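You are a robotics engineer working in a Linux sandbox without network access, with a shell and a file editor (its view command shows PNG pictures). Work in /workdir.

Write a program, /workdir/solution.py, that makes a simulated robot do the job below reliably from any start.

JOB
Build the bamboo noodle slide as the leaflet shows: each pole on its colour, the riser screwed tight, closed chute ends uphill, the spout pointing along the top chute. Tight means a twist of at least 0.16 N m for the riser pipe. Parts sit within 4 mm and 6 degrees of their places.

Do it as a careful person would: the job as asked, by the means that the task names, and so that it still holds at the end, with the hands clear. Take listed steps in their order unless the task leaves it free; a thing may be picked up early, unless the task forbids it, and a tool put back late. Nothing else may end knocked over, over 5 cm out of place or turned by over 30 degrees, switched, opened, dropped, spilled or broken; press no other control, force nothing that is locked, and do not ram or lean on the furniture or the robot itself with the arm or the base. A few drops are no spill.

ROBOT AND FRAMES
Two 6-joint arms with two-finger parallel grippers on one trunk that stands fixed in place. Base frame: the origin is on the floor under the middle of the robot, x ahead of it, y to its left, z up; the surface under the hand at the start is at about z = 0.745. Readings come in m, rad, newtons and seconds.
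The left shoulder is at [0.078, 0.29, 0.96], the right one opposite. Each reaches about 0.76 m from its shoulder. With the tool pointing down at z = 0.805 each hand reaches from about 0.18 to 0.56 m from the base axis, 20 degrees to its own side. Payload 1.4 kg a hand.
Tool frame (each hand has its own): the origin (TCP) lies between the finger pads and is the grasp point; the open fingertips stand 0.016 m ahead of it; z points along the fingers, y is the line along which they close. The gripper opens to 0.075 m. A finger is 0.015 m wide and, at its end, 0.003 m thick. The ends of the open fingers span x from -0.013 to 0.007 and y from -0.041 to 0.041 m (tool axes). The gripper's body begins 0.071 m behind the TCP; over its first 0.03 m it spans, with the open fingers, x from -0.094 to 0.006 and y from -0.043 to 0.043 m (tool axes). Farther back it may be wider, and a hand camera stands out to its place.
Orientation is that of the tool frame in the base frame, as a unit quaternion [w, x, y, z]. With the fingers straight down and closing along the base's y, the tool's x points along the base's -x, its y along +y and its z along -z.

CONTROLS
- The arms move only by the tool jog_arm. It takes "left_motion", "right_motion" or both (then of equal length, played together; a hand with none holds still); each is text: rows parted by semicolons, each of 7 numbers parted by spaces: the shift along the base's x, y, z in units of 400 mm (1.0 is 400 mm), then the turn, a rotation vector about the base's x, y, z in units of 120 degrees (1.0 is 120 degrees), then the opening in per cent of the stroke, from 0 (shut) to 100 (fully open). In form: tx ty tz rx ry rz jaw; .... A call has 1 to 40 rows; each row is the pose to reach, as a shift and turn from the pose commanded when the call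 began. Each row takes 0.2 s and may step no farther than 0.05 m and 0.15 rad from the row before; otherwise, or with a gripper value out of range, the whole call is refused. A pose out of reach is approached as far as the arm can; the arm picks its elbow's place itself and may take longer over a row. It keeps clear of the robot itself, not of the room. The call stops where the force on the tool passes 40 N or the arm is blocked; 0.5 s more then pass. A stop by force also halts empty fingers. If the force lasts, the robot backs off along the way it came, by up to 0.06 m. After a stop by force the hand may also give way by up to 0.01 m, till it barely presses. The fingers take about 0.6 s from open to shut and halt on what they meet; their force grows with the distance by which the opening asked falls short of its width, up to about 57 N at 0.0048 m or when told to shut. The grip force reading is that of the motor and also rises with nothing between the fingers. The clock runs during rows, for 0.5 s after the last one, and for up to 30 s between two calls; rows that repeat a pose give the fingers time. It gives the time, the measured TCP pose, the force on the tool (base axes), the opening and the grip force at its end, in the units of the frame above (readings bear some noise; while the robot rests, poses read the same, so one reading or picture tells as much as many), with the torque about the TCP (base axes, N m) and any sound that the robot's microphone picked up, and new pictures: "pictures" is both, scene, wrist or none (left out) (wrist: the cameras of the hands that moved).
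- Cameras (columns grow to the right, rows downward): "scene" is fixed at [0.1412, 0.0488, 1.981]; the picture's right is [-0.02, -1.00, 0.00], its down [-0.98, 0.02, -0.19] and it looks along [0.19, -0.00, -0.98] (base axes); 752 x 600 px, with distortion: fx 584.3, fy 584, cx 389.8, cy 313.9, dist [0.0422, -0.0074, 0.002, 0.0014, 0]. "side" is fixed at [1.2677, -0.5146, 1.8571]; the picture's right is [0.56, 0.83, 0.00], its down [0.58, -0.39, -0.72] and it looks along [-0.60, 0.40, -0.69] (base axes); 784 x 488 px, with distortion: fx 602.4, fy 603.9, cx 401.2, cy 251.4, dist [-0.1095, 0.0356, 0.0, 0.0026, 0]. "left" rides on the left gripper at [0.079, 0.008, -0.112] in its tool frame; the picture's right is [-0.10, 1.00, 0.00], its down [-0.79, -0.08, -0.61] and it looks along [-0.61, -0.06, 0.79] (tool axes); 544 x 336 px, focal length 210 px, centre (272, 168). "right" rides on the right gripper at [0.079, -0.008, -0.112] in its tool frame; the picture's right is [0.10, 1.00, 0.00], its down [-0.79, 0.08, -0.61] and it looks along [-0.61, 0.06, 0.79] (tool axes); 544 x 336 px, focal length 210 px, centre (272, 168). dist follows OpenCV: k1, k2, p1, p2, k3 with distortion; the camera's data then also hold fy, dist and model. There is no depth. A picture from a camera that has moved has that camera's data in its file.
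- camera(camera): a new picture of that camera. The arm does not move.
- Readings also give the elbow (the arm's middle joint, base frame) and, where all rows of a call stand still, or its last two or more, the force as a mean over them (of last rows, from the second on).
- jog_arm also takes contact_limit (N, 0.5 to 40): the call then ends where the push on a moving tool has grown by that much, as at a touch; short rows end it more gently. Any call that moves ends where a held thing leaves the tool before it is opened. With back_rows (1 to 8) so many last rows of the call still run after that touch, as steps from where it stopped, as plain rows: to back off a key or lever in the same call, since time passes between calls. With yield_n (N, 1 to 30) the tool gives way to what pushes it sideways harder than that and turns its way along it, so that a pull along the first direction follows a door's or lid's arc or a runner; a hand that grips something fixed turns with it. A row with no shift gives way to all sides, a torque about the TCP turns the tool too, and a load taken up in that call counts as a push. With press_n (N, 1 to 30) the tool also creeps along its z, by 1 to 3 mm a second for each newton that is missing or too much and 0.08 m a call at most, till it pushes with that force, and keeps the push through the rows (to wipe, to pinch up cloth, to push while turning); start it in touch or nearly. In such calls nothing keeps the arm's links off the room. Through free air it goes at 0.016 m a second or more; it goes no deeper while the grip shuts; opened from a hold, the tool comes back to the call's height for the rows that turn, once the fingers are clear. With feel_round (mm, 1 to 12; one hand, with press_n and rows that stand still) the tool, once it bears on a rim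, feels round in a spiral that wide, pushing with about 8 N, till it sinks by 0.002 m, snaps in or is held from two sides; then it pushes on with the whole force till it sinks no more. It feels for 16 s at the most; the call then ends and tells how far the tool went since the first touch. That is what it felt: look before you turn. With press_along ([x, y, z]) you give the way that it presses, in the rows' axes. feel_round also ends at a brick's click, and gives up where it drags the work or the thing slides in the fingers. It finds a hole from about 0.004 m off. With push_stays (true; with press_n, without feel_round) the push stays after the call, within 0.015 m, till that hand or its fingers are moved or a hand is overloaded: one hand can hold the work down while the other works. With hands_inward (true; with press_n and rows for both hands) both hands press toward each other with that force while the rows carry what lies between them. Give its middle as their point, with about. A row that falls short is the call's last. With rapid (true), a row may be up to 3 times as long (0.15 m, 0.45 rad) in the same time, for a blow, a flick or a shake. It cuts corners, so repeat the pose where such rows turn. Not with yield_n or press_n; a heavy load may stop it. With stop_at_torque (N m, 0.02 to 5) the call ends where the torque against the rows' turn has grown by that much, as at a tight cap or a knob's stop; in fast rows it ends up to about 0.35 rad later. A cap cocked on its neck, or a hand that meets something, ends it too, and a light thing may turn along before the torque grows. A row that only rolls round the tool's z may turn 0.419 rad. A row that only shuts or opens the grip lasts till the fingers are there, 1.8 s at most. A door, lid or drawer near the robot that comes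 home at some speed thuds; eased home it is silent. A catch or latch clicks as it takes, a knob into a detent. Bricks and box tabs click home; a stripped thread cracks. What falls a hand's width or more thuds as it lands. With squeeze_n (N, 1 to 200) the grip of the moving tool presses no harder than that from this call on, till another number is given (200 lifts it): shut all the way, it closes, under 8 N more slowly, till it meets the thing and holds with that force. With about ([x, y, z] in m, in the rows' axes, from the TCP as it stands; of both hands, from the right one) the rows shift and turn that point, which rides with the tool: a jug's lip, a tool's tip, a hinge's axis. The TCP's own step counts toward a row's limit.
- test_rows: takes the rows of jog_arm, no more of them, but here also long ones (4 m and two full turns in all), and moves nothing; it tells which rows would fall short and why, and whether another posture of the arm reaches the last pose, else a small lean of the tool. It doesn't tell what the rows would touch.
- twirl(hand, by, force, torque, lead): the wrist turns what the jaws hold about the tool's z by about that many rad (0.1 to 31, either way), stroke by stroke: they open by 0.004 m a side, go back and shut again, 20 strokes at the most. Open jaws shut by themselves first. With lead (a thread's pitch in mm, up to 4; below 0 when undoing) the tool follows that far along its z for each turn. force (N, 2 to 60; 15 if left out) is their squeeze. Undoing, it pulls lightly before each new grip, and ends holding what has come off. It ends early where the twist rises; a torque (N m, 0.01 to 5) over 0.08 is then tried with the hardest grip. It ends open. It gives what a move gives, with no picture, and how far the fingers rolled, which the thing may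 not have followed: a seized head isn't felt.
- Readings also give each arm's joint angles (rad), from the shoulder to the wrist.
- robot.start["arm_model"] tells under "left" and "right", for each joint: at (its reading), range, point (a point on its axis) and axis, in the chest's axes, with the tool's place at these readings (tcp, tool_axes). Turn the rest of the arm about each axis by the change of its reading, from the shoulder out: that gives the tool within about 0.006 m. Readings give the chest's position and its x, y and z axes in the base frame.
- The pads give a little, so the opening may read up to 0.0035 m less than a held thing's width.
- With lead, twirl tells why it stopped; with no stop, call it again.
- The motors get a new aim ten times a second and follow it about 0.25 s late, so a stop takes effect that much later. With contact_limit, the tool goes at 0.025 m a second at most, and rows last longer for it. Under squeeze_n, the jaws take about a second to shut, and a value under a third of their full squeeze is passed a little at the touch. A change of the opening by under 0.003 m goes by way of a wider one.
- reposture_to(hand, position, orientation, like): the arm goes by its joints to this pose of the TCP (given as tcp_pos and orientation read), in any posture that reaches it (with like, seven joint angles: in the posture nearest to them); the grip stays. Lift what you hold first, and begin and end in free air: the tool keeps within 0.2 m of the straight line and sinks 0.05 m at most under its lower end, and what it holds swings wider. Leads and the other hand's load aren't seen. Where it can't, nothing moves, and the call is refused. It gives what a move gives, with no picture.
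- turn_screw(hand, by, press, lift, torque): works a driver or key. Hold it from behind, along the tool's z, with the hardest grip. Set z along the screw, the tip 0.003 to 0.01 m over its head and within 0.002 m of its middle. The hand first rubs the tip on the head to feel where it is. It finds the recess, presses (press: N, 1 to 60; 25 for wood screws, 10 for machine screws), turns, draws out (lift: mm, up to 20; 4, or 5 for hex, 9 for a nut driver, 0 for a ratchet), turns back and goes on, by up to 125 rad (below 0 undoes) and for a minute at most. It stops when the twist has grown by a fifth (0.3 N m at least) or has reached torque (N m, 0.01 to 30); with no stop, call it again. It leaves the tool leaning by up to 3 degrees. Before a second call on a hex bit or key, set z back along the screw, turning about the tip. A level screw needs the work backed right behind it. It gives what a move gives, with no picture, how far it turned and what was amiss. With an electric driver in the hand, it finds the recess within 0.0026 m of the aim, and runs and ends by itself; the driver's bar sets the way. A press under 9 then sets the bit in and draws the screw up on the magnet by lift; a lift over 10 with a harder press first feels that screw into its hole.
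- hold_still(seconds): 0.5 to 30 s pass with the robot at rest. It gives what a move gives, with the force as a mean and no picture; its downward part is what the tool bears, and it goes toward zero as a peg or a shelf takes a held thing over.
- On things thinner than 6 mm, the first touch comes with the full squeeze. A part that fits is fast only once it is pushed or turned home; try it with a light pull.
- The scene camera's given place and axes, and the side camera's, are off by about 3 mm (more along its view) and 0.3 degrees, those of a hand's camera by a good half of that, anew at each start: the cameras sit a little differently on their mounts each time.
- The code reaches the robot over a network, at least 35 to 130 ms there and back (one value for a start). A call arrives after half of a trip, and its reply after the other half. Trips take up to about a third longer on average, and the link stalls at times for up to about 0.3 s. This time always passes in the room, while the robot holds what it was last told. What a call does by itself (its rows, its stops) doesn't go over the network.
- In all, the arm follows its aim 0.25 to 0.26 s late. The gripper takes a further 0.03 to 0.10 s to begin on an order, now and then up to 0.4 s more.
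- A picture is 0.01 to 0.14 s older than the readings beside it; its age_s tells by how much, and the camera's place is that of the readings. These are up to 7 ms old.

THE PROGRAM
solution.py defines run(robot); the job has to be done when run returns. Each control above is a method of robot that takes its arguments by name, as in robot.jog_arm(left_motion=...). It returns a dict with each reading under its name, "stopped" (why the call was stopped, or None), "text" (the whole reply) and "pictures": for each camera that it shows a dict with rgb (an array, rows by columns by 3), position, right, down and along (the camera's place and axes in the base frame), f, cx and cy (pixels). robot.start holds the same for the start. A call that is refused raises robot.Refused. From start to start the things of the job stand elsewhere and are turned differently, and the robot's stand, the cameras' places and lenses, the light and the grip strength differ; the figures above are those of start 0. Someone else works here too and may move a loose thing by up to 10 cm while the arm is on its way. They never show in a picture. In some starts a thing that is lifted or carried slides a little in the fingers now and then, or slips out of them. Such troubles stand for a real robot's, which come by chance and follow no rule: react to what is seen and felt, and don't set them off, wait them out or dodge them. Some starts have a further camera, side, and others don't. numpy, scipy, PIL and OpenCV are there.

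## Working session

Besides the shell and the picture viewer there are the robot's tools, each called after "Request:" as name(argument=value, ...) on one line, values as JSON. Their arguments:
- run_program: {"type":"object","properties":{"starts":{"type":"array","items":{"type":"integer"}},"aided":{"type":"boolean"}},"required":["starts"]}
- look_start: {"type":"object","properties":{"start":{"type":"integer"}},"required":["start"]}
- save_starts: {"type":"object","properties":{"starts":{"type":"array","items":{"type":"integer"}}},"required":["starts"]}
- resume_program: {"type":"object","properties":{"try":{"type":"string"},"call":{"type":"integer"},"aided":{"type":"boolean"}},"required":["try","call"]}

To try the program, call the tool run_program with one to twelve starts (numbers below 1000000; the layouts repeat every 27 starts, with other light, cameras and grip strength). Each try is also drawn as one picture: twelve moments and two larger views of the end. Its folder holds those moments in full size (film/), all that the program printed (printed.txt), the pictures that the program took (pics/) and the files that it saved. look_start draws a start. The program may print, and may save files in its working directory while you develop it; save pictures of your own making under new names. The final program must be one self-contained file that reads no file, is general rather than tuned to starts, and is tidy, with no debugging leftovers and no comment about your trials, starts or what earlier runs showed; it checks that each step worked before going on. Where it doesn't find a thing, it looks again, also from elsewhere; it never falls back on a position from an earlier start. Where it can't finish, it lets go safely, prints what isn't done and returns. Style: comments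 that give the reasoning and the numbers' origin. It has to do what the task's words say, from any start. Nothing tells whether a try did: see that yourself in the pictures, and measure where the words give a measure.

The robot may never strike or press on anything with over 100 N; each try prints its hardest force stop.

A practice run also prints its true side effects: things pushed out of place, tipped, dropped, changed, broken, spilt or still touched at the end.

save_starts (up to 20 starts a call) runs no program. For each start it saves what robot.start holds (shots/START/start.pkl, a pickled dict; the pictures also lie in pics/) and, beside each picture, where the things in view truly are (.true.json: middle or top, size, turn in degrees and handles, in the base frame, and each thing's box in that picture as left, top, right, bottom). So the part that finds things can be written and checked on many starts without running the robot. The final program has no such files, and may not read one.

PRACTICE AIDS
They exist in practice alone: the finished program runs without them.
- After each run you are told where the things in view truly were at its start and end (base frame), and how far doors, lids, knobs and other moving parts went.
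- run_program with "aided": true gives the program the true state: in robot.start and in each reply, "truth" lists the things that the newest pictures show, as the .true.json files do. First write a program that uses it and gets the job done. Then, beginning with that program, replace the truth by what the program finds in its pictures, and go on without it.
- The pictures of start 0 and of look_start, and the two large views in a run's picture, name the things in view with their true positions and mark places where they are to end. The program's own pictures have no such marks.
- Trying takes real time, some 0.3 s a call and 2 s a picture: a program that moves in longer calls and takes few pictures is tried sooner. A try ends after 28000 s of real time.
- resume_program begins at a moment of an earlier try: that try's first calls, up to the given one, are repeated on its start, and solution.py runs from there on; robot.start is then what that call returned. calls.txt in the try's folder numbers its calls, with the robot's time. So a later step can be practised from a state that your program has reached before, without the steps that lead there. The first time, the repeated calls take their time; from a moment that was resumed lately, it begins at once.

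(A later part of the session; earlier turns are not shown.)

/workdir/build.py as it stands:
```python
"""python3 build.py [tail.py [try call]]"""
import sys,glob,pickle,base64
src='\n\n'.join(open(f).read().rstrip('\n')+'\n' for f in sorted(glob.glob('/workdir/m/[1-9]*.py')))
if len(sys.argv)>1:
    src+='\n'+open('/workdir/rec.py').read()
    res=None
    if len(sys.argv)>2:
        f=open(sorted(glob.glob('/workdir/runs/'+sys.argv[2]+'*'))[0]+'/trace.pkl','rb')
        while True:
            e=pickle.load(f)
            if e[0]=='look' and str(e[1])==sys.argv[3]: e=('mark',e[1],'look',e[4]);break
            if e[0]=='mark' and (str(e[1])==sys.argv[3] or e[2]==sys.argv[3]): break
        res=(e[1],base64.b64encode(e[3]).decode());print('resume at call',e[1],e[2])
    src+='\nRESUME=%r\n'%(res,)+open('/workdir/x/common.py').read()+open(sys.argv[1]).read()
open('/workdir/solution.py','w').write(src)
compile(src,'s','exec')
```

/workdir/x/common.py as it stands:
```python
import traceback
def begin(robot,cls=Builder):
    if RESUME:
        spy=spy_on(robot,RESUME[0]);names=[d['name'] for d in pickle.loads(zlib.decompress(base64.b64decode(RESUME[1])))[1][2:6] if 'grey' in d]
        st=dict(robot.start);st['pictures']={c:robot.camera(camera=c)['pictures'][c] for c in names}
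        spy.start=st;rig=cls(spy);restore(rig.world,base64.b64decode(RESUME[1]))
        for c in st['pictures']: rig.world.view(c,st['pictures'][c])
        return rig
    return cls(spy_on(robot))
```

```bash
cd /workdir; cp -r m m_bak10; cat m/40_sight.py
```

```text
# ------------------------------------------------------------------------------------------- sight

COLOUR_TABLE = np.array([c or (0, 0, 99, 99, -99, 99) for c in COLOURS.values()], np.float32)


def likeness(tint, paint):
    """How well colours fit materials, from 0 to 1; dark pixels are noisier and get more room."""
    c = COLOUR_TABLE[paint]
    grain = 0.0006 * np.exp(-2 * tint[..., 2])
    off = np.maximum(np.maximum(c[..., 4] - tint[..., 2], tint[..., 2] - c[..., 5]), 0) / 0.15
    d2 = ((tint[..., 0] - c[..., 0]) ** 2 / (c[..., 2] ** 2 + grain)
          + (tint[..., 1] - c[..., 1]) ** 2 / (c[..., 3] ** 2 + 2 * grain) + off ** 2)
    return 1 / (1 + (d2 / 4) ** 2)


def sample(image, uv):
    flat = uv.reshape(-1, 2).astype(np.float32)
    rows = np.pad(flat, ((0, 1024 - len(flat) % 1024), (0, 0))).reshape(-1, 1024, 2)
    values = cv2.remap(image, rows, None, cv2.INTER_LINEAR, borderMode=cv2.BORDER_REPLICATE)
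    return values.reshape((-1,) + image.shape[2:])[:len(flat)].reshape(uv.shape[:-1] + image.shape[2:])


def given_pose(picture):
    axes = np.array([picture["right"], picture["down"], picture["along"]], float).T
    return pose(Rotation.from_matrix(axes).as_matrix(), picture["position"])


class View:
    """One picture, freed of lens distortion."""

    def __init__(self, picture, camera):
        self.camera, self.T = camera, camera.pose()
        self.f = np.array([picture["f"], picture.get("fy", picture["f"])], float)
        self.c = np.array([picture["cx"], picture["cy"]], float) - 0.5
        self.rgb = np.asarray(picture["rgb"], np.float32)[:, :, :3].copy()
        self.size = np.array(self.rgb.shape[1::-1])
        if np.any(picture.get("dist")):
            K = np.array([[self.f[0], 0, self.c[0]], [0, self.f[1], self.c[1]], [0, 0, 1]])
            maps = cv2.initUndistortRectifyMap(K, np.array(picture["dist"], float), None, K,
                                               self.rgb.shape[1::-1], cv2.CV_32FC1)
            self.rgb = cv2.remap(self.rgb, *maps, cv2.INTER_CUBIC).clip(0, 255)
        self.robot = []                        # the robot's own shapes as they stood
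        self.seen = {}                         # for each thing: edge points confirmed, and expected

    def pixels(self, P):
        return P[..., :2] / np.maximum(P[..., 2:], 1e-3) * self.f + self.c

    def shows(self, P, border=3):
        uv = self.pixels(P)
        return (P[..., 2] > 0.02) & (uv > border).all(-1) & (uv < self.size - 1 - border).all(-1)

    def tint(self, rgb):
        L = np.log(rgb + 4) - self.camera.grey
        return np.stack([L[..., 0] - L[..., 1], L[..., 1] - L[..., 2], L[..., 1]], -1)


class Rays:
    """Tells what lies behind a pixel, given shapes and their poses in the base frame."""

    def __init__(self, view, things):
        self.view, back = view, inv(view.T)
        triangles, paint, owner = [], [], []
        for i, (shape, T) in enumerate(things):
            T = back @ T
            facing = shape.normals @ inv(T)[:3, 3] > shape.levels
            triangles.append(apply(T, shape.points)[shape.faces[facing]])
            paint.append(shape.paint[facing])
            owner.append(np.full(facing.sum(), i))
        t = np.vstack(triangles)
        uv = t[..., :2] / np.maximum(t[..., 2:], 1e-4) * view.f + view.c
        lo, hi = uv.min(1), uv.max(1)
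        k = (t[..., 2].max(1) > 0.02) & (hi > 0).all(1) & (lo < view.size - 1).all(1)
        t, self.paint, self.owner = t[k], np.concatenate(paint)[k], np.concatenate(owner)[k]
        self.lo, self.hi = lo[k].astype(np.float32), hi[k].astype(np.float32)
        self.walls = np.cross(t[:, [1, 2, 0]], t[:, [2, 0, 1]])
        self.volume = (t[:, 0] * self.walls[:, 0]).sum(1)

    def nearest(self, uv, i, j):
        """Depth, material and owner at the pixels, trying pixel i with triangle j."""
        depth, paint, owner = np.full(len(uv), 9.0), np.full(len(uv), ANY), np.full(len(uv), -1)
        ray = np.c_[(uv - self.view.c) / self.view.f, np.ones(len(uv))]
        w = np.einsum("nab,nb->na", self.walls[j], ray[i])
        inside = (w.max(1) <= 0) & (w.sum(1) < 0)
        z = self.volume[j[inside]] / w[inside].sum(1)
        order = np.argsort(-z)
        i, j = i[inside][order], j[inside][order]
        depth[i], paint[i], owner[i] = z[order], self.paint[j], self.owner[j]
        return depth, paint, owner

    def at(self, uv):
        k = np.flatnonzero((self.hi >= uv.min(0)).all(1) & (self.lo <= uv.max(0)).all(1))
        u, v = uv.astype(np.float32).T[:, :, None]
        i, j = np.nonzero((u >= self.lo[k, 0]) & (u <= self.hi[k, 0]) & (v >= self.lo[k, 1]) & (v <= self.hi[k, 1]))
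        return self.nearest(uv, i, k[j])

    def image(self, step):
        """The same for every step-th pixel of the whole picture."""
        w, h = (self.view.size + step - 1) // step
        lo = np.ceil(self.lo / step).clip(0, [w, h]).astype(int)
        span = np.maximum(np.floor(self.hi / step).clip(-1, [w - 1, h - 1]).astype(int) - lo + 1, 0)
        count = span.prod(1)
        j = np.repeat(np.arange(len(lo)), count)
        row, column = np.divmod(np.arange(len(j)) - (np.cumsum(count) - count)[j], span[j, 0])
        v, u = grid(np.arange(h), np.arange(w))
        found = self.nearest(np.c_[u, v] * float(step), (lo[j, 1] + row) * w + lo[j, 0] + column, j)
        return [a.reshape(h, w) for a in found]


class Trace:
    """The visible edges of one shape in one view, and the picture's edges that may be theirs.

    Its seven unknowns are the shape's twist in the camera's frame and a swelling of its outline,
    which bloom and blur cause and which must not pass for a change of distance."""

    SPACING = 3.0

    def __init__(self, rays, me, shape, T):
        self.view = view = rays.view
        T = inv(view.T) @ T
        facing = (shape.normals @ inv(T)[:3, 3] > shape.levels)[shape.sides]
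        ends = apply(T, shape.points)[shape.edges[(facing[:, 0] != facing[:, 1]) | (facing[:, 0] & shape.sharp)]]
        a, b = ends[:, 0], ends[:, 1]
        steps = norm(np.cross(a, b)) / np.maximum((a[:, 2] + b[:, 2]) / 2, 0.04) ** 2 * view.f[0] / self.SPACING
        steps = np.minimum(steps, 150) * (np.maximum(a[:, 2], b[:, 2]) > 0.02)
        total = np.cumsum(steps)
        marks = np.arange(0.5, steps.sum())
        k = np.searchsorted(total, marks)
        P = b[k] + (a[k] - b[k]) * ((total[k] - marks) / steps[k])[:, None]
        inside = view.shows(P)
        P, k = P[inside], k[inside]
        self.count = len(P)
        if not self.count:
            return
        uv = view.pixels(P)
        n = unit(view.pixels(P + 1e-4 * unit(b[k] - a[k])) - uv)[:, ::-1] * [-1, 1]
        beside = uv + n * np.array([-0.15, 0.15, -1.6, 1.6])[:, None, None]
        depth, paint, owner = (x.reshape(4, -1) for x in rays.at(beside.reshape(-1, 2)))
        mine = owner == me
        masked = (paint == ROBOT) & ~mine & (depth < P[:, 2] + 0.01)
        ok = (depth[:2].min(0) > P[:, 2] - 0.0015) & mine[:2].any(0) & ~masked.any(0)
        P, self.uv, self.n, self.paint, mine = P[ok], uv[ok], n[ok], paint[2:, ok], mine[:, ok]
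        self.count = len(P)
        if not self.count:
            return
        # A crease between faces of one colour may be lit alike on both sides: its lack proves nothing.
        self.telling = self.paint[0] != self.paint[1]
        g = np.c_[self.n * view.f / P[:, 2:], -(self.n * view.f * P[:, :2]).sum(1) / P[:, 2] ** 2]
        self.J = np.c_[g, np.cross(P, g), mine[0] * 1.0 - mine[1]]
        # Noise of half a pixel, and the models are good to about half a millimetre.
        self.weight = np.where(self.telling, 1, 0.4) / (0.5 ** 2 + (0.0005 * view.f[0] / P[:, 2]) ** 2)
        # What all edges of a thing share does not average out.
        middle = P.mean(0)
        A = adjoint(shift(*middle))
        self.floor = np.diag([0.0] * 6 + [0.25 ** 2])
        self.floor[:6, :6] = A @ spread([0.0002 + 0.12 * middle[2] / view.f[0]] * 3, [0.0015] * 3) @ A.T

    def scan(self, reach):
        """Finds the three best edges across each point that have the right colours on both sides."""
        self.reach = reach
        t = np.arange(-2 * math.ceil(reach) - 5, 2 * math.ceil(reach) + 6) / 2
        line = self.uv[:, None] + self.n[:, None] * t[:, None]
        aside = self.n[:, None, ::-1] * [1, -1]
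        colour = sum(sample(self.view.rgb, line + aside * s) for s in (-1, 0, 1)) / 3
        slope = norm(colour[:, 5:-3] - colour[:, 3:-5])
        before, here, after = slope[:, :-2], slope[:, 1:-1], slope[:, 2:]
        tint = self.view.tint(colour)
        fit = ((0.08 + 0.92 * likeness(tint[:, 1:-9], self.paint[0][:, None]))
               * (0.08 + 0.92 * likeness(tint[:, 9:-1], self.paint[1][:, None])))
        sharp = np.clip((here / (colour[:, 5:-5].mean(2) + 25) - 0.03) / 0.13, 0, 1)
        score = sharp * fit * ((here >= before) & (here > after))
        best = np.argsort(-score * np.exp(-(t[5:-5] / reach) ** 2 / 2), 1)[:, :3]
        offset = t[5:-5] + 0.25 * (before - after) / np.minimum(before - 2 * here + after, -1e-6)
        self.score = np.take_along_axis(score, best, 1)
        self.offset = np.take_along_axis(offset, best, 1).clip(-99, 99)

    def equations(self, y, blur):
        pull = self.score / (1 + ((self.offset - (self.J @ y)[:, None]) / blur) ** 2) ** 2
        target = (pull * self.offset).sum(1) / (pull.sum(1) + 1e-9)
        weighted = self.J.T * (pull.max(1) * self.weight / max(1, blur))
        return weighted @ self.J, weighted @ target

    def hits(self, moves):
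        """From 0 to 1, whether each point lies on an edge once it is moved by so many pixels."""
        close = np.exp(-((self.offset - moves[..., None]) / 1.3) ** 2)
        return (np.minimum(2.5 * self.score, 1) * close).max(-1) * self.telling

    def confirmed(self, y):
        """How many points that ought to show as edges do, and how many there are."""
        return self.hits(self.J @ y).sum(), self.telling.sum()


def align(traces, jacobians, P, taken, reach):
    """One round of fitting: from the prior covariance P and the step taken so far to the whole step.

    Returns that step, the loss of covariance, and each trace's own seven unknowns."""
    A = np.vstack([np.pad(J, ((0, 1), (0, 0))) for J in jacobians])
    blocks = [slice(k, k + 7) for k in range(0, len(A), 7)]
    S = A @ P @ A.T
    for trace, b in zip(traces, blocks):
        S[b, b] += trace.floor
        doubt = np.sqrt(((trace.J @ S[b, b]) * trace.J).sum(1).mean())
        trace.scan(np.clip(2.5 * doubt + 1, 2, reach))
    before, y, H, g = A @ taken, np.zeros(len(A)), np.zeros_like(S), np.zeros(len(A))
    for share in (0.6, 0.45, 0.33, 0.24, 0.17, 0.12, 0.1):
        for trace, b in zip(traces, blocks):
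            H[b, b], g[b] = trace.equations(y[b], max(share * trace.reach, 0.9))
        M = np.eye(len(A)) + H @ S
        k = np.linalg.solve(M, g + H @ before)
        y = S @ k - before
    AP = A @ P
    return AP.T @ k, AP.T @ np.linalg.solve(M, H) @ AP, [y[b] for b in blocks]
```

```bash
cd /workdir; cat m/65_find.py
```

```text
# ----------------------------------------------------------------------------------------- finding

BENCH_AREA = (0.16, -0.68), (0.82, 0.76)


def around(point, reach=0.14):
    """The part of the bench that a thing may have got to; a bystander moves it by 10 cm at most."""
    return np.maximum(point[:2] - reach, BENCH_AREA[0]), np.minimum(point[:2] + reach, BENCH_AREA[1])


def main_paints(shape):
    return tuple(m for m in set(shape.paint) if shape.areas[shape.paint == m].sum() > 0.2 * shape.areas.sum())


class Clue:
    """What a picture shows that the known things do not explain."""

    def __init__(self, world, view, but):
        self.view, self.step = view, 2
        self.scenery = world.scenery(but)
        self.depth, paint, _ = (a.astype(np.float32) for a in world.rays(view, self.scenery).image(self.step))
        self.tint = view.tint(view.rgb[::self.step, ::self.step])
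        known = paint > ROBOT
        self.explained = np.maximum(likeness(self.tint, paint.astype(int)) * known, 0.25).astype(np.float32)
        # Paper is nearly as grey as the bench; its print tells it apart.
        light = self.tint[..., 2]
        busy = cv2.blur(np.minimum(np.abs(light - cv2.blur(light, (3, 3))) / 0.06, 1), (7, 7))
        other = cv2.dilate(((paint > BENCH) | (light > 0.9)).astype(np.uint8), np.ones((5, 5)))
        self.gains = {MATERIAL["paper"]: np.where(other, np.float32(-0.2), busy - 0.3)}

    def gain(self, paint):
        if paint not in self.gains:
            self.gains[paint] = cv2.GaussianBlur(likeness(self.tint, paint) - self.explained, (3, 3), 0.6)
        return self.gains[paint]

    def hint(self, paints, points):
        """The best gain of these materials at or next to the points."""
        if paints not in self.gains:
            self.gains[paints] = cv2.dilate(np.max([self.gain(m) for m in paints], 0), np.ones((3, 3)))
        P = apply(inv(self.view.T), points)
        return sample(self.gains[paints], self.view.pixels(P) / self.step) * self.view.shows(P)

    def cover(self, shape, poses, count):
        """For each pose: how much better the picture is explained with the shape there, and how much
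        of it is in sight. Both count as 1 for a shape that is fully seen and large enough."""
        points, normals, paint, area = shape.scatter(count)
        T = inv(self.view.T) @ poses
        P = apply(T, points)
        facing = -((normals @ np.swapaxes(T[:, :3, :3], 1, 2)) * P).sum(-1)
        pixels = np.maximum(facing, 0) * area * self.view.f[0] ** 2 / np.maximum(P[..., 2], 0.05) ** 3
        uv = self.view.pixels(P) / self.step
        weight = pixels / (pixels.sum(1, keepdims=True) + 200)
        weight *= self.view.shows(P) & (sample(self.depth, np.round(uv)) > P[..., 2] - 0.012)
        gain = np.zeros(weight.shape)
        for m in set(paint):
            gain[:, paint == m] = sample(self.gain(m), uv[:, paint == m])
        return (weight * gain).sum(1), weight.sum(1)


def outlines(world, shape, T, others, views):
    """The traces of a shape at the pose T, each with the pixels that a twist of the shape moves it by."""
    traces = [Trace(world.rays(view, [(shape, T)] + others), 0, shape, T) for view in views]
    return [(t, t.J[:, :6] @ adjoint(inv(t.view.T) @ T)) for t in traces if t.count >= 8]


def fit(world, shape, clues, T, covariance):
    """Moves a shape onto the edges of the pictures: its pose and the counts of Trace.confirmed."""
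    taken, counts = np.zeros(6), np.zeros(2)
    for width, reach in ((1, None), (0.4, None), (0, 4), (0, 2.5)):
        at = T @ twist(taken)
        traces = [Trace(world.rays(c.view, [(shape, at)] + c.scenery), 0, shape, at) for c in clues]
        traces = [t for t in traces if t.count >= 8]
        if not traces:
            break
        jacobians = [adjoint(inv(t.view.T) @ at) for t in traces]
        if reach is None:
            # Many poses are tried at first, so that a nearer but wrong edge does not catch the fit.
            steps = np.random.default_rng(0).multivariate_normal(0 * taken, width ** 2 * covariance, 800, method="eigh")
            votes = np.zeros(len(steps))
            for trace, J in zip(traces, jacobians):
                moves = (steps @ (trace.J[:, :6] @ J).T).astype(np.float32)
                trace.scan(np.clip(2.5 * moves.std() + 1, 2, 25))
                k = slice(None, None, trace.count // 120 + 1)
                miss = (trace.offset[k] - moves[:, k, None]) / (1 + trace.reach / 12)
                votes += (trace.score[k] / (1 + miss ** 2)).max(-1).mean(-1) * trace.count ** 0.5
            T = at @ twist(steps[votes.argmax()])
            continue
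        for trace in traces:
            trace.floor[3:6, 3:6] += np.eye(3) * (0.5 / trace.view.f[0]) ** 2
        taken, _, ys = align(traces, jacobians, covariance, taken, reach)
        counts = np.sum([t.confirmed(y) for t, y in zip(traces, ys)], 0)
    return T @ twist(taken), counts


# A pose, with the shares of the shape's surface and of its edges that the pictures bear out.
Find = namedtuple("Find", "T merit cover edges")
NOTHING = Find(None, 0.0, 0.0, 0.0)


def convincing(found, edges=0.45):
    return found.cover > 0.08 and found.edges > edges


def search(world, body, views, rests=None, area=BENCH_AREA, yaws=None):
    """The pose, flat on the bench within the area, that explains the pictures best.

    Colours pick a few places out of a grid of all places and turns; edges then decide."""
    kind, clues = body.kind, [Clue(world, view, [body]) for view in views]
    shape = Shape(*(moved(b.on_root(), piece) for b in world.things if b.root() is body for piece in b.kind.pieces))
    others = [s for b in world.known([body]) for s in placed(b.kind.solids, b.pose())]
    step = np.clip(shape.radius / 5, 0.007, 0.018)
    places = np.c_[tuple(grid(*(np.arange(a, b, step) for a, b in zip(*area))))]
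    paints, ring, guesses = main_paints(shape), wreath(1.4 * shape.radius, TABLE_Z, 0, 12)[:, :3], []

    def surround(clue, x):
        """The same colour all round a place tells of something larger, such as a wooden table."""
        return np.maximum(clue.hint(paints, np.c_[x[:, :2], 0 * x[:, 0]][:, None] + ring), 0).mean(1)

    for rest in rests or kind.rests[:1]:
        middle = apply(rest, shape.middle)
        period = 2 * PI if abs(rest[2, 2]) < 0.5 else kind.period
        swing = min(1.3 * step / shape.radius, 0.3) if period else 0.0

        def poses(x):
            return (shift(x[:, 0], x[:, 1], level_under(world, x[:, :2], [body])) @ turn(2, x[:, 2])
                    @ shift(-middle[0], -middle[1]) @ rest)

        def score(x, count):
            covers = [np.hstack([c.cover(shape, poses(part), count) for part in np.array_split(x, len(x) // 3000 + 1)]) for c in clues]
            return sum(gain - sight * surround(c, x) for c, (gain, sight) in zip(clues, covers))

        # Only places where some picture has the right colour are worth turning the shape at.
        spots = np.c_[places, level_under(world, places, [body]) + middle[2]]
        hint = sum(c.hint(paints, spots) - surround(c, places) for c in clues)
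        k = np.argsort(-hint)[:1500]
        i, yaw = grid(k[hint[k] > 0.1], np.arange(*(yaws or (0, period - 1e-6)), swing) if period else [0.0])
        if not len(i):
            continue
        x = np.c_[places[i], yaw]
        x = x[np.argsort(-score(x, 60))[:800]]
        x = x[unlike(x, 2 * step, 2 * swing)[:24]]
        for size in (0.6, 0.3):
            moves = np.unique(np.c_[tuple(grid(*[(-1, 0, 1)] * 3))] * [step, step, swing] * size, axis=0)
            tried = x[:, None] + moves
            scores = score(tried.reshape(-1, 3), 160).reshape(len(x), -1)
            x = tried[np.arange(len(x)), scores.argmax(1)]
        for k in np.argsort(-scores.max(1))[unlike(x[np.argsort(-scores.max(1))], 2 * step, 2 * swing)]:
            T = poses(x[k:k + 1])[0]
            if kind.balls is None or gaps(others, apply(T, kind.balls[:, :3]), kind.balls[:, 3]).min() > -0.014:
                guesses.append((scores[k].max(), T, swing))
    guesses.sort(key=lambda guess: -guess[0])

    def fitted(T, swing):
        A = adjoint(inv(T) @ shift(*apply(T, shape.middle)))
        return judge(world, shape, clues, T, A @ spread([0.7 * step] * 2, 0.0003, 0.003, 0.003, 0.7 * swing) @ A.T), swing

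    finds = []
    for k, (value, T, swing) in enumerate(guesses[:16]):
        convinced = any(find.edges > 0.65 for find, _ in finds)
        if value < 0.03 or (convinced and (k >= 6 or value < 0.5 * guesses[0][0])):
            break
        finds.append(fitted(T, swing))
    if not finds:
        return NOTHING
    best, swing = max(finds, key=lambda find: find[0].merit)
    for _ in range(2 if best.edges < 0.8 else 0):
        best = max(best, fitted(best.T, swing)[0], key=lambda find: find.merit)
    return best


def search_askew(world, body, views, area):
    """The same for a part that may lean on other things or lie on top of them, turned anyhow.

    Random poses that cover a spot of the right colour are improved step by step."""
    shape, clues, rng = body.kind.shape, [Clue(world, view, [body]) for view in views], np.random.default_rng(0)
    # The leaflet is too steep to lie on; what looks like a part there is a drawing.
    solids = FURNITURE[:1] + [s for b in world.known([body, world.leaflet]) for s in placed(b.kind.solids, b.pose())]
    skin, scale = shape.scatter(80)[0], np.r_[[0.008] * 3, [min(0.012 / shape.radius, 0.3)] * 3]
    spots = rng.uniform((*area[0], TABLE_Z), (*area[1], 1.06), (100000, 3))
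    spots = spots[np.minimum(gaps(solids, spots, 0.0), spots[:, 2] - TABLE_Z) < FAR]
    spots = spots[np.argsort(-sum(clue.hint(main_paints(shape), spots) for clue in clues))[:400]]

    def score(poses):
        """It has to touch something, and may not sink into the bench or the board."""
        points = apply(poses, skin)
        over = points[..., 2] - level_under(world, points[..., :2].reshape(-1, 2)).reshape(len(poses), -1)
        afloat = np.minimum(gaps(solids, points, 0.0), over).min(1)
        return (sum(clue.cover(shape, poses, 80)[0] for clue in clues) / len(clues)
                - 15 * (np.maximum(afloat - 0.004, 0) + np.maximum(-over.min(1) - 0.002, 0)))

    def jitter(poses, size, count):
        return poses[:, None] @ shift(*shape.middle) @ twist(size * scale * rng.normal(size=(count, 6))) @ shift(*-shape.middle)

    poses = shift(*rng.choice(spots, 12000).T)
    poses[:, :3, :3] = Rotation.from_quat(rng.normal(size=(len(poses), 4))).as_matrix()
    poses = poses @ shift(*-rng.choice(skin, len(poses)).T)
    scores = score(poses)
    for size, keep in ((2, 120), (1.4, 80), (1, 60), (1, 40), (0.7, 40), (0.5, 30), (0.3, 30)):
        best = poses[np.argsort(-scores)[:keep]]
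        tried = np.concatenate([best[:, None], jitter(best, size, 30)], 1)
        scores = score(tried.reshape(-1, 4, 4)).reshape(keep, -1)
        poses, scores = tried[np.arange(keep), scores.argmax(1)], scores.max(1)
    A = adjoint(shift(*shape.middle))
    slack = A @ spread(0.5 * scale) @ A.T
    best = max((judge(world, shape, clues, T, slack) for T in poses[np.argsort(-scores)[:10]]), key=lambda found: found.merit)
    return max(best, judge(world, shape, clues, best.T, slack / 2), key=lambda found: found.merit)


def search_fallen(world, body, views, area):
    """A free pose can be bent to match more edges, so it has to beat a flat one clearly."""
    flat = search(world, body, views, body.kind.rests, area)
    askew = NOTHING if flat.edges > 0.8 else search_askew(world, body, views, area)
    say('  fallen', body.name, flat[1:], askew[1:])
    return askew if askew.merit > 1.15 * flat.merit else flat


def judge(world, shape, clues, T, covariance):
    T, (hits, count) = fit(world, shape, clues, T, covariance)
    gain, sight = np.sum([c.cover(shape, T[None], 300) for c in clues], 0)[:, 0]
    edges = hits / (count + 6)
    return Find(T, max(gain, 0) ** 0.5 * edges ** 2, gain / (sight + 0.15), edges)


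SLIDE, SWIVEL = np.array([0.01, 0, 0, 0, 0, 0]), np.array([0, 0, 0, 0, 0, 3 * DEG])


def support(world, body, views, T, play=np.zeros(6), shape=None):
    """The matching edge points less half of all, for the body or another shape in its stead, at the
    best pose within the twist "play" of T; and that pose."""
    steps, score = np.linspace(-1, 1, 21)[:, None] * play, np.zeros(21)
    for trace, J in outlines(world, shape or body.kind.shape, T, world.scenery([body]), views):
        trace.scan(np.clip(np.abs(J @ play).max() + 1, 2, 25))
        score += trace.hits(steps @ J.T).sum(1) - trace.telling.sum() / 2
    return score.max(), T @ twist(steps[score.argmax()])


def strayed(world, body, views, play, reach, margin):
    """A pose, up to "reach" times that twist away, at which clearly more edges match; or None."""
    here = support(world, body, views, body.pose())[0]
    score, T = max((support(world, body, views, body.pose() @ twist(k * play), play) for k in range(1 - reach, reach, 2)),
                   key=lambda result: result[0])
    return T if score > here + margin else None


def refit(world, body, views, slack):
    """The best pose within the covariance "slack" of the believed one."""
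    shape, clues = body.kind.shape, [Clue(world, view, [body]) for view in views]
    poses = body.pose() @ twist(np.random.default_rng(0).multivariate_normal(np.zeros(6), slack, 500, method="eigh"))
    poses = poses[np.argsort(-sum(clue.cover(shape, poses, 200)[0] for clue in clues))[:5]]
    best = max((judge(world, shape, clues, T, slack / 9) for T in [body.pose(), *poses]), key=lambda find: find.merit)
    return max(best, judge(world, shape, clues, best.T, slack / 25), key=lambda find: find.merit)


def grounded(world, body, views, T):
    """The pose T, taken back along the thing's length to where it was believed, unless clearly fewer
    edges match there. With its ends out of sight, a long thing fits anywhere along itself."""
    back = T @ shift(*np.eye(3)[np.ptp(body.kind.shape.points, axis=0).argmax()] * (inv(T) @ body.pose())[:3, 3])
    return back if support(world, body, views, back)[0] > support(world, body, views, T)[0] - 6 else T


def slipped(world, body, views, slack):
    """A pose within the slack at which clearly more edges match than at the believed one, or None.

    A pipe that slides along its axis still matches with its long sides, and these outvote its ends.
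    So the directions that the matching edges tell least about are searched one by one."""
    variances, axes = np.linalg.eigh(slack)
    root, told = axes * np.sqrt(np.maximum(variances, 0)), np.zeros((6, 6))
    traces = [(trace, J @ root) for trace, J in outlines(world, body.kind.shape, body.pose(), world.scenery([body]), views)]
    for trace, J in traces:
        trace.scan(np.clip(2 * norm(J).max(), 2, 25))
        told += (J.T * trace.hits(np.zeros(trace.count))) @ J
    steps = (np.linspace(-2, 2, 81)[:, None, None] * np.linalg.eigh(told)[1].T).reshape(-1, 6)
    gains = sum(t.hits(steps @ J.T).sum(1) - t.hits(np.zeros(t.count)).sum() for t, J in traces) + np.zeros(len(steps))
    step, points = twist(root @ steps[gains.argmax()]), body.kind.shape.points
    far = norm(apply(body.kind.like(step, np.eye(4)), points) - points).max() > 0.0025
    # An end that is seen from close by has some twenty points.
    return body.pose() @ step if far and gains.max() > 10 else None


def unlike(x, distance, angle):
    """Indices of the rows (x, y, turn) that are not close to an earlier one."""
    close = (norm(x[:, None, :2] - x[:, :2]) < distance) & (np.abs(wrap(x[:, None, 2] - x[:, 2])) <= angle)
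    return np.flatnonzero(~np.tril(close, -1).any(1))


def find(world, body, views, **how):
    """Searches for a thing that is not yet known and takes it into the world."""
    found = search(world, body, views, **how) if body.T is None else NOTHING
    if convincing(found):
        body.lay(found.T, 0.005, 0.02 + 0.001 / body.kind.shape.radius)
        body.ends_seen = 0.0
    return convincing(found)


def find_leaflet(world, views):
    """It stands behind the board and faces the robot. Its printed lines pass for its sides, so it is
    tried at all places along its foot."""
    leaflet, (x, y) = world.leaflet, world.board.T[:2, 3]
    if find(world, leaflet, views, area=((x + 0.17, y - 0.35), (x + 0.55, y + 0.35)), yaws=(-0.4, 0.4)):
        T = strayed(world, leaflet, views, np.roll(SLIDE, 1), 23, 0)
        if T is not None:
            leaflet.lay(T, 0.005, 0.02)


def find_all(world, views):
    """Looks for all that is not yet known, large things first, since they explain most."""
    for body in [world.rack, world.tub, world.strainer] + [world.chutes[s] for s in ("long", "medium", "short")]:
        find(world, body, views)
    find_leaflet(world, views)
    find(world, world.spout, views)
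    for fork in world.forks:
        if fork.T is None and not find(world, fork, views):
            break


def sort_chutes(world, views):
    """Deals the three lengths out to the chutes that have been found, all at once: with an end in the
    shade a short one passes for a longer one, but then the longer one is left over.

    Tells by how many edge points the best deal leads."""
    chutes = [chute for chute in world.chutes.values() if chute.site is None]
    places, table = [c for c in chutes if c.T is not None], {}

    for place in places:
        for chute in chutes:
            spare = np.ptp(chute.kind.shape.points[:, 0]) - np.ptp(place.kind.shape.points[:, 0])
            table[place, chute] = max((support(world, place, views, place.pose() @ shift(x), SLIDE, chute.kind.shape)
                                       for x in {-spare / 2, 0, spare / 2}), key=lambda result: result[0])
    deals = [list(zip(places, deal)) for deal in permutations(chutes, len(places))]
    scores = np.array([sum(table[pair][0] for pair in deal) for deal in deals] + [-np.inf])
    changes = [(place, chute, place.ends_seen) for place, chute in deals[scores.argmax()] if place is not chute]
    for place, _, _ in changes:
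        place.T = None
    for place, chute, evidence in changes:
        chute.lay(table[place, chute][1], 0.002, 0.005)
        chute.ends_seen = evidence
    return np.ptp(np.sort(scores)[-2:])


def orient(world, chute, view):
    """Turns a chute end for end if the picture says so. The wall at its closed end is browner than
    the cane, by 0.08 or more in log(red / green); half of that parts the two cases."""
    others, cane, wall = world.scenery([chute]), MATERIAL["cane"], MATERIAL["wicker"]
    (_, this, owner), (_, other, _) = (world.rays(view, [(chute.kind.shape, chute.pose() @ turn(2, yaw))] + others).image(1)
                                       for yaw in (0, PI))
    red, this, other = view.tint(view.rgb[owner == 0])[:, 0], this[owner == 0], other[owner == 0]
    plain = red[(this == cane) & (other == cane)]
    for sign, end in ((1, red[(this == wall) & (other == cane)]), (-1, red[(this == cane) & (other == wall)])):
        if len(plain) > 50 and len(end):
            chute.ends_seen += sign * np.clip((end.mean() - np.median(plain)) / 0.04 - 1, -1, 1) * min(len(end) / 40, 1)
    if chute.ends_seen < 0:
        chute.put(chute.parent, chute.pose() @ turn(2, PI), chute.lying(0.003, 0.015))
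        chute.ends_seen *= -1
```

```bash
cd /workdir; python3 build.py x/full.py; cat x/full.py
```

```text
def run(robot):
    rig=None
    try:
        rig=begin(robot);rig.build();rig.finish();w=rig.world
        for step in rig.steps:
            for site,parts in step:
                for p in parts:
                    if p.site is site: m=site.miss(p);say('FINAL',p.name,(m[:3,3]*1e3).round(1),(rotvec(m)/DEG).round(1))
    except Exception: note(traceback.format_exc());print(traceback.format_exc()[-600:])
    finally: done()
```

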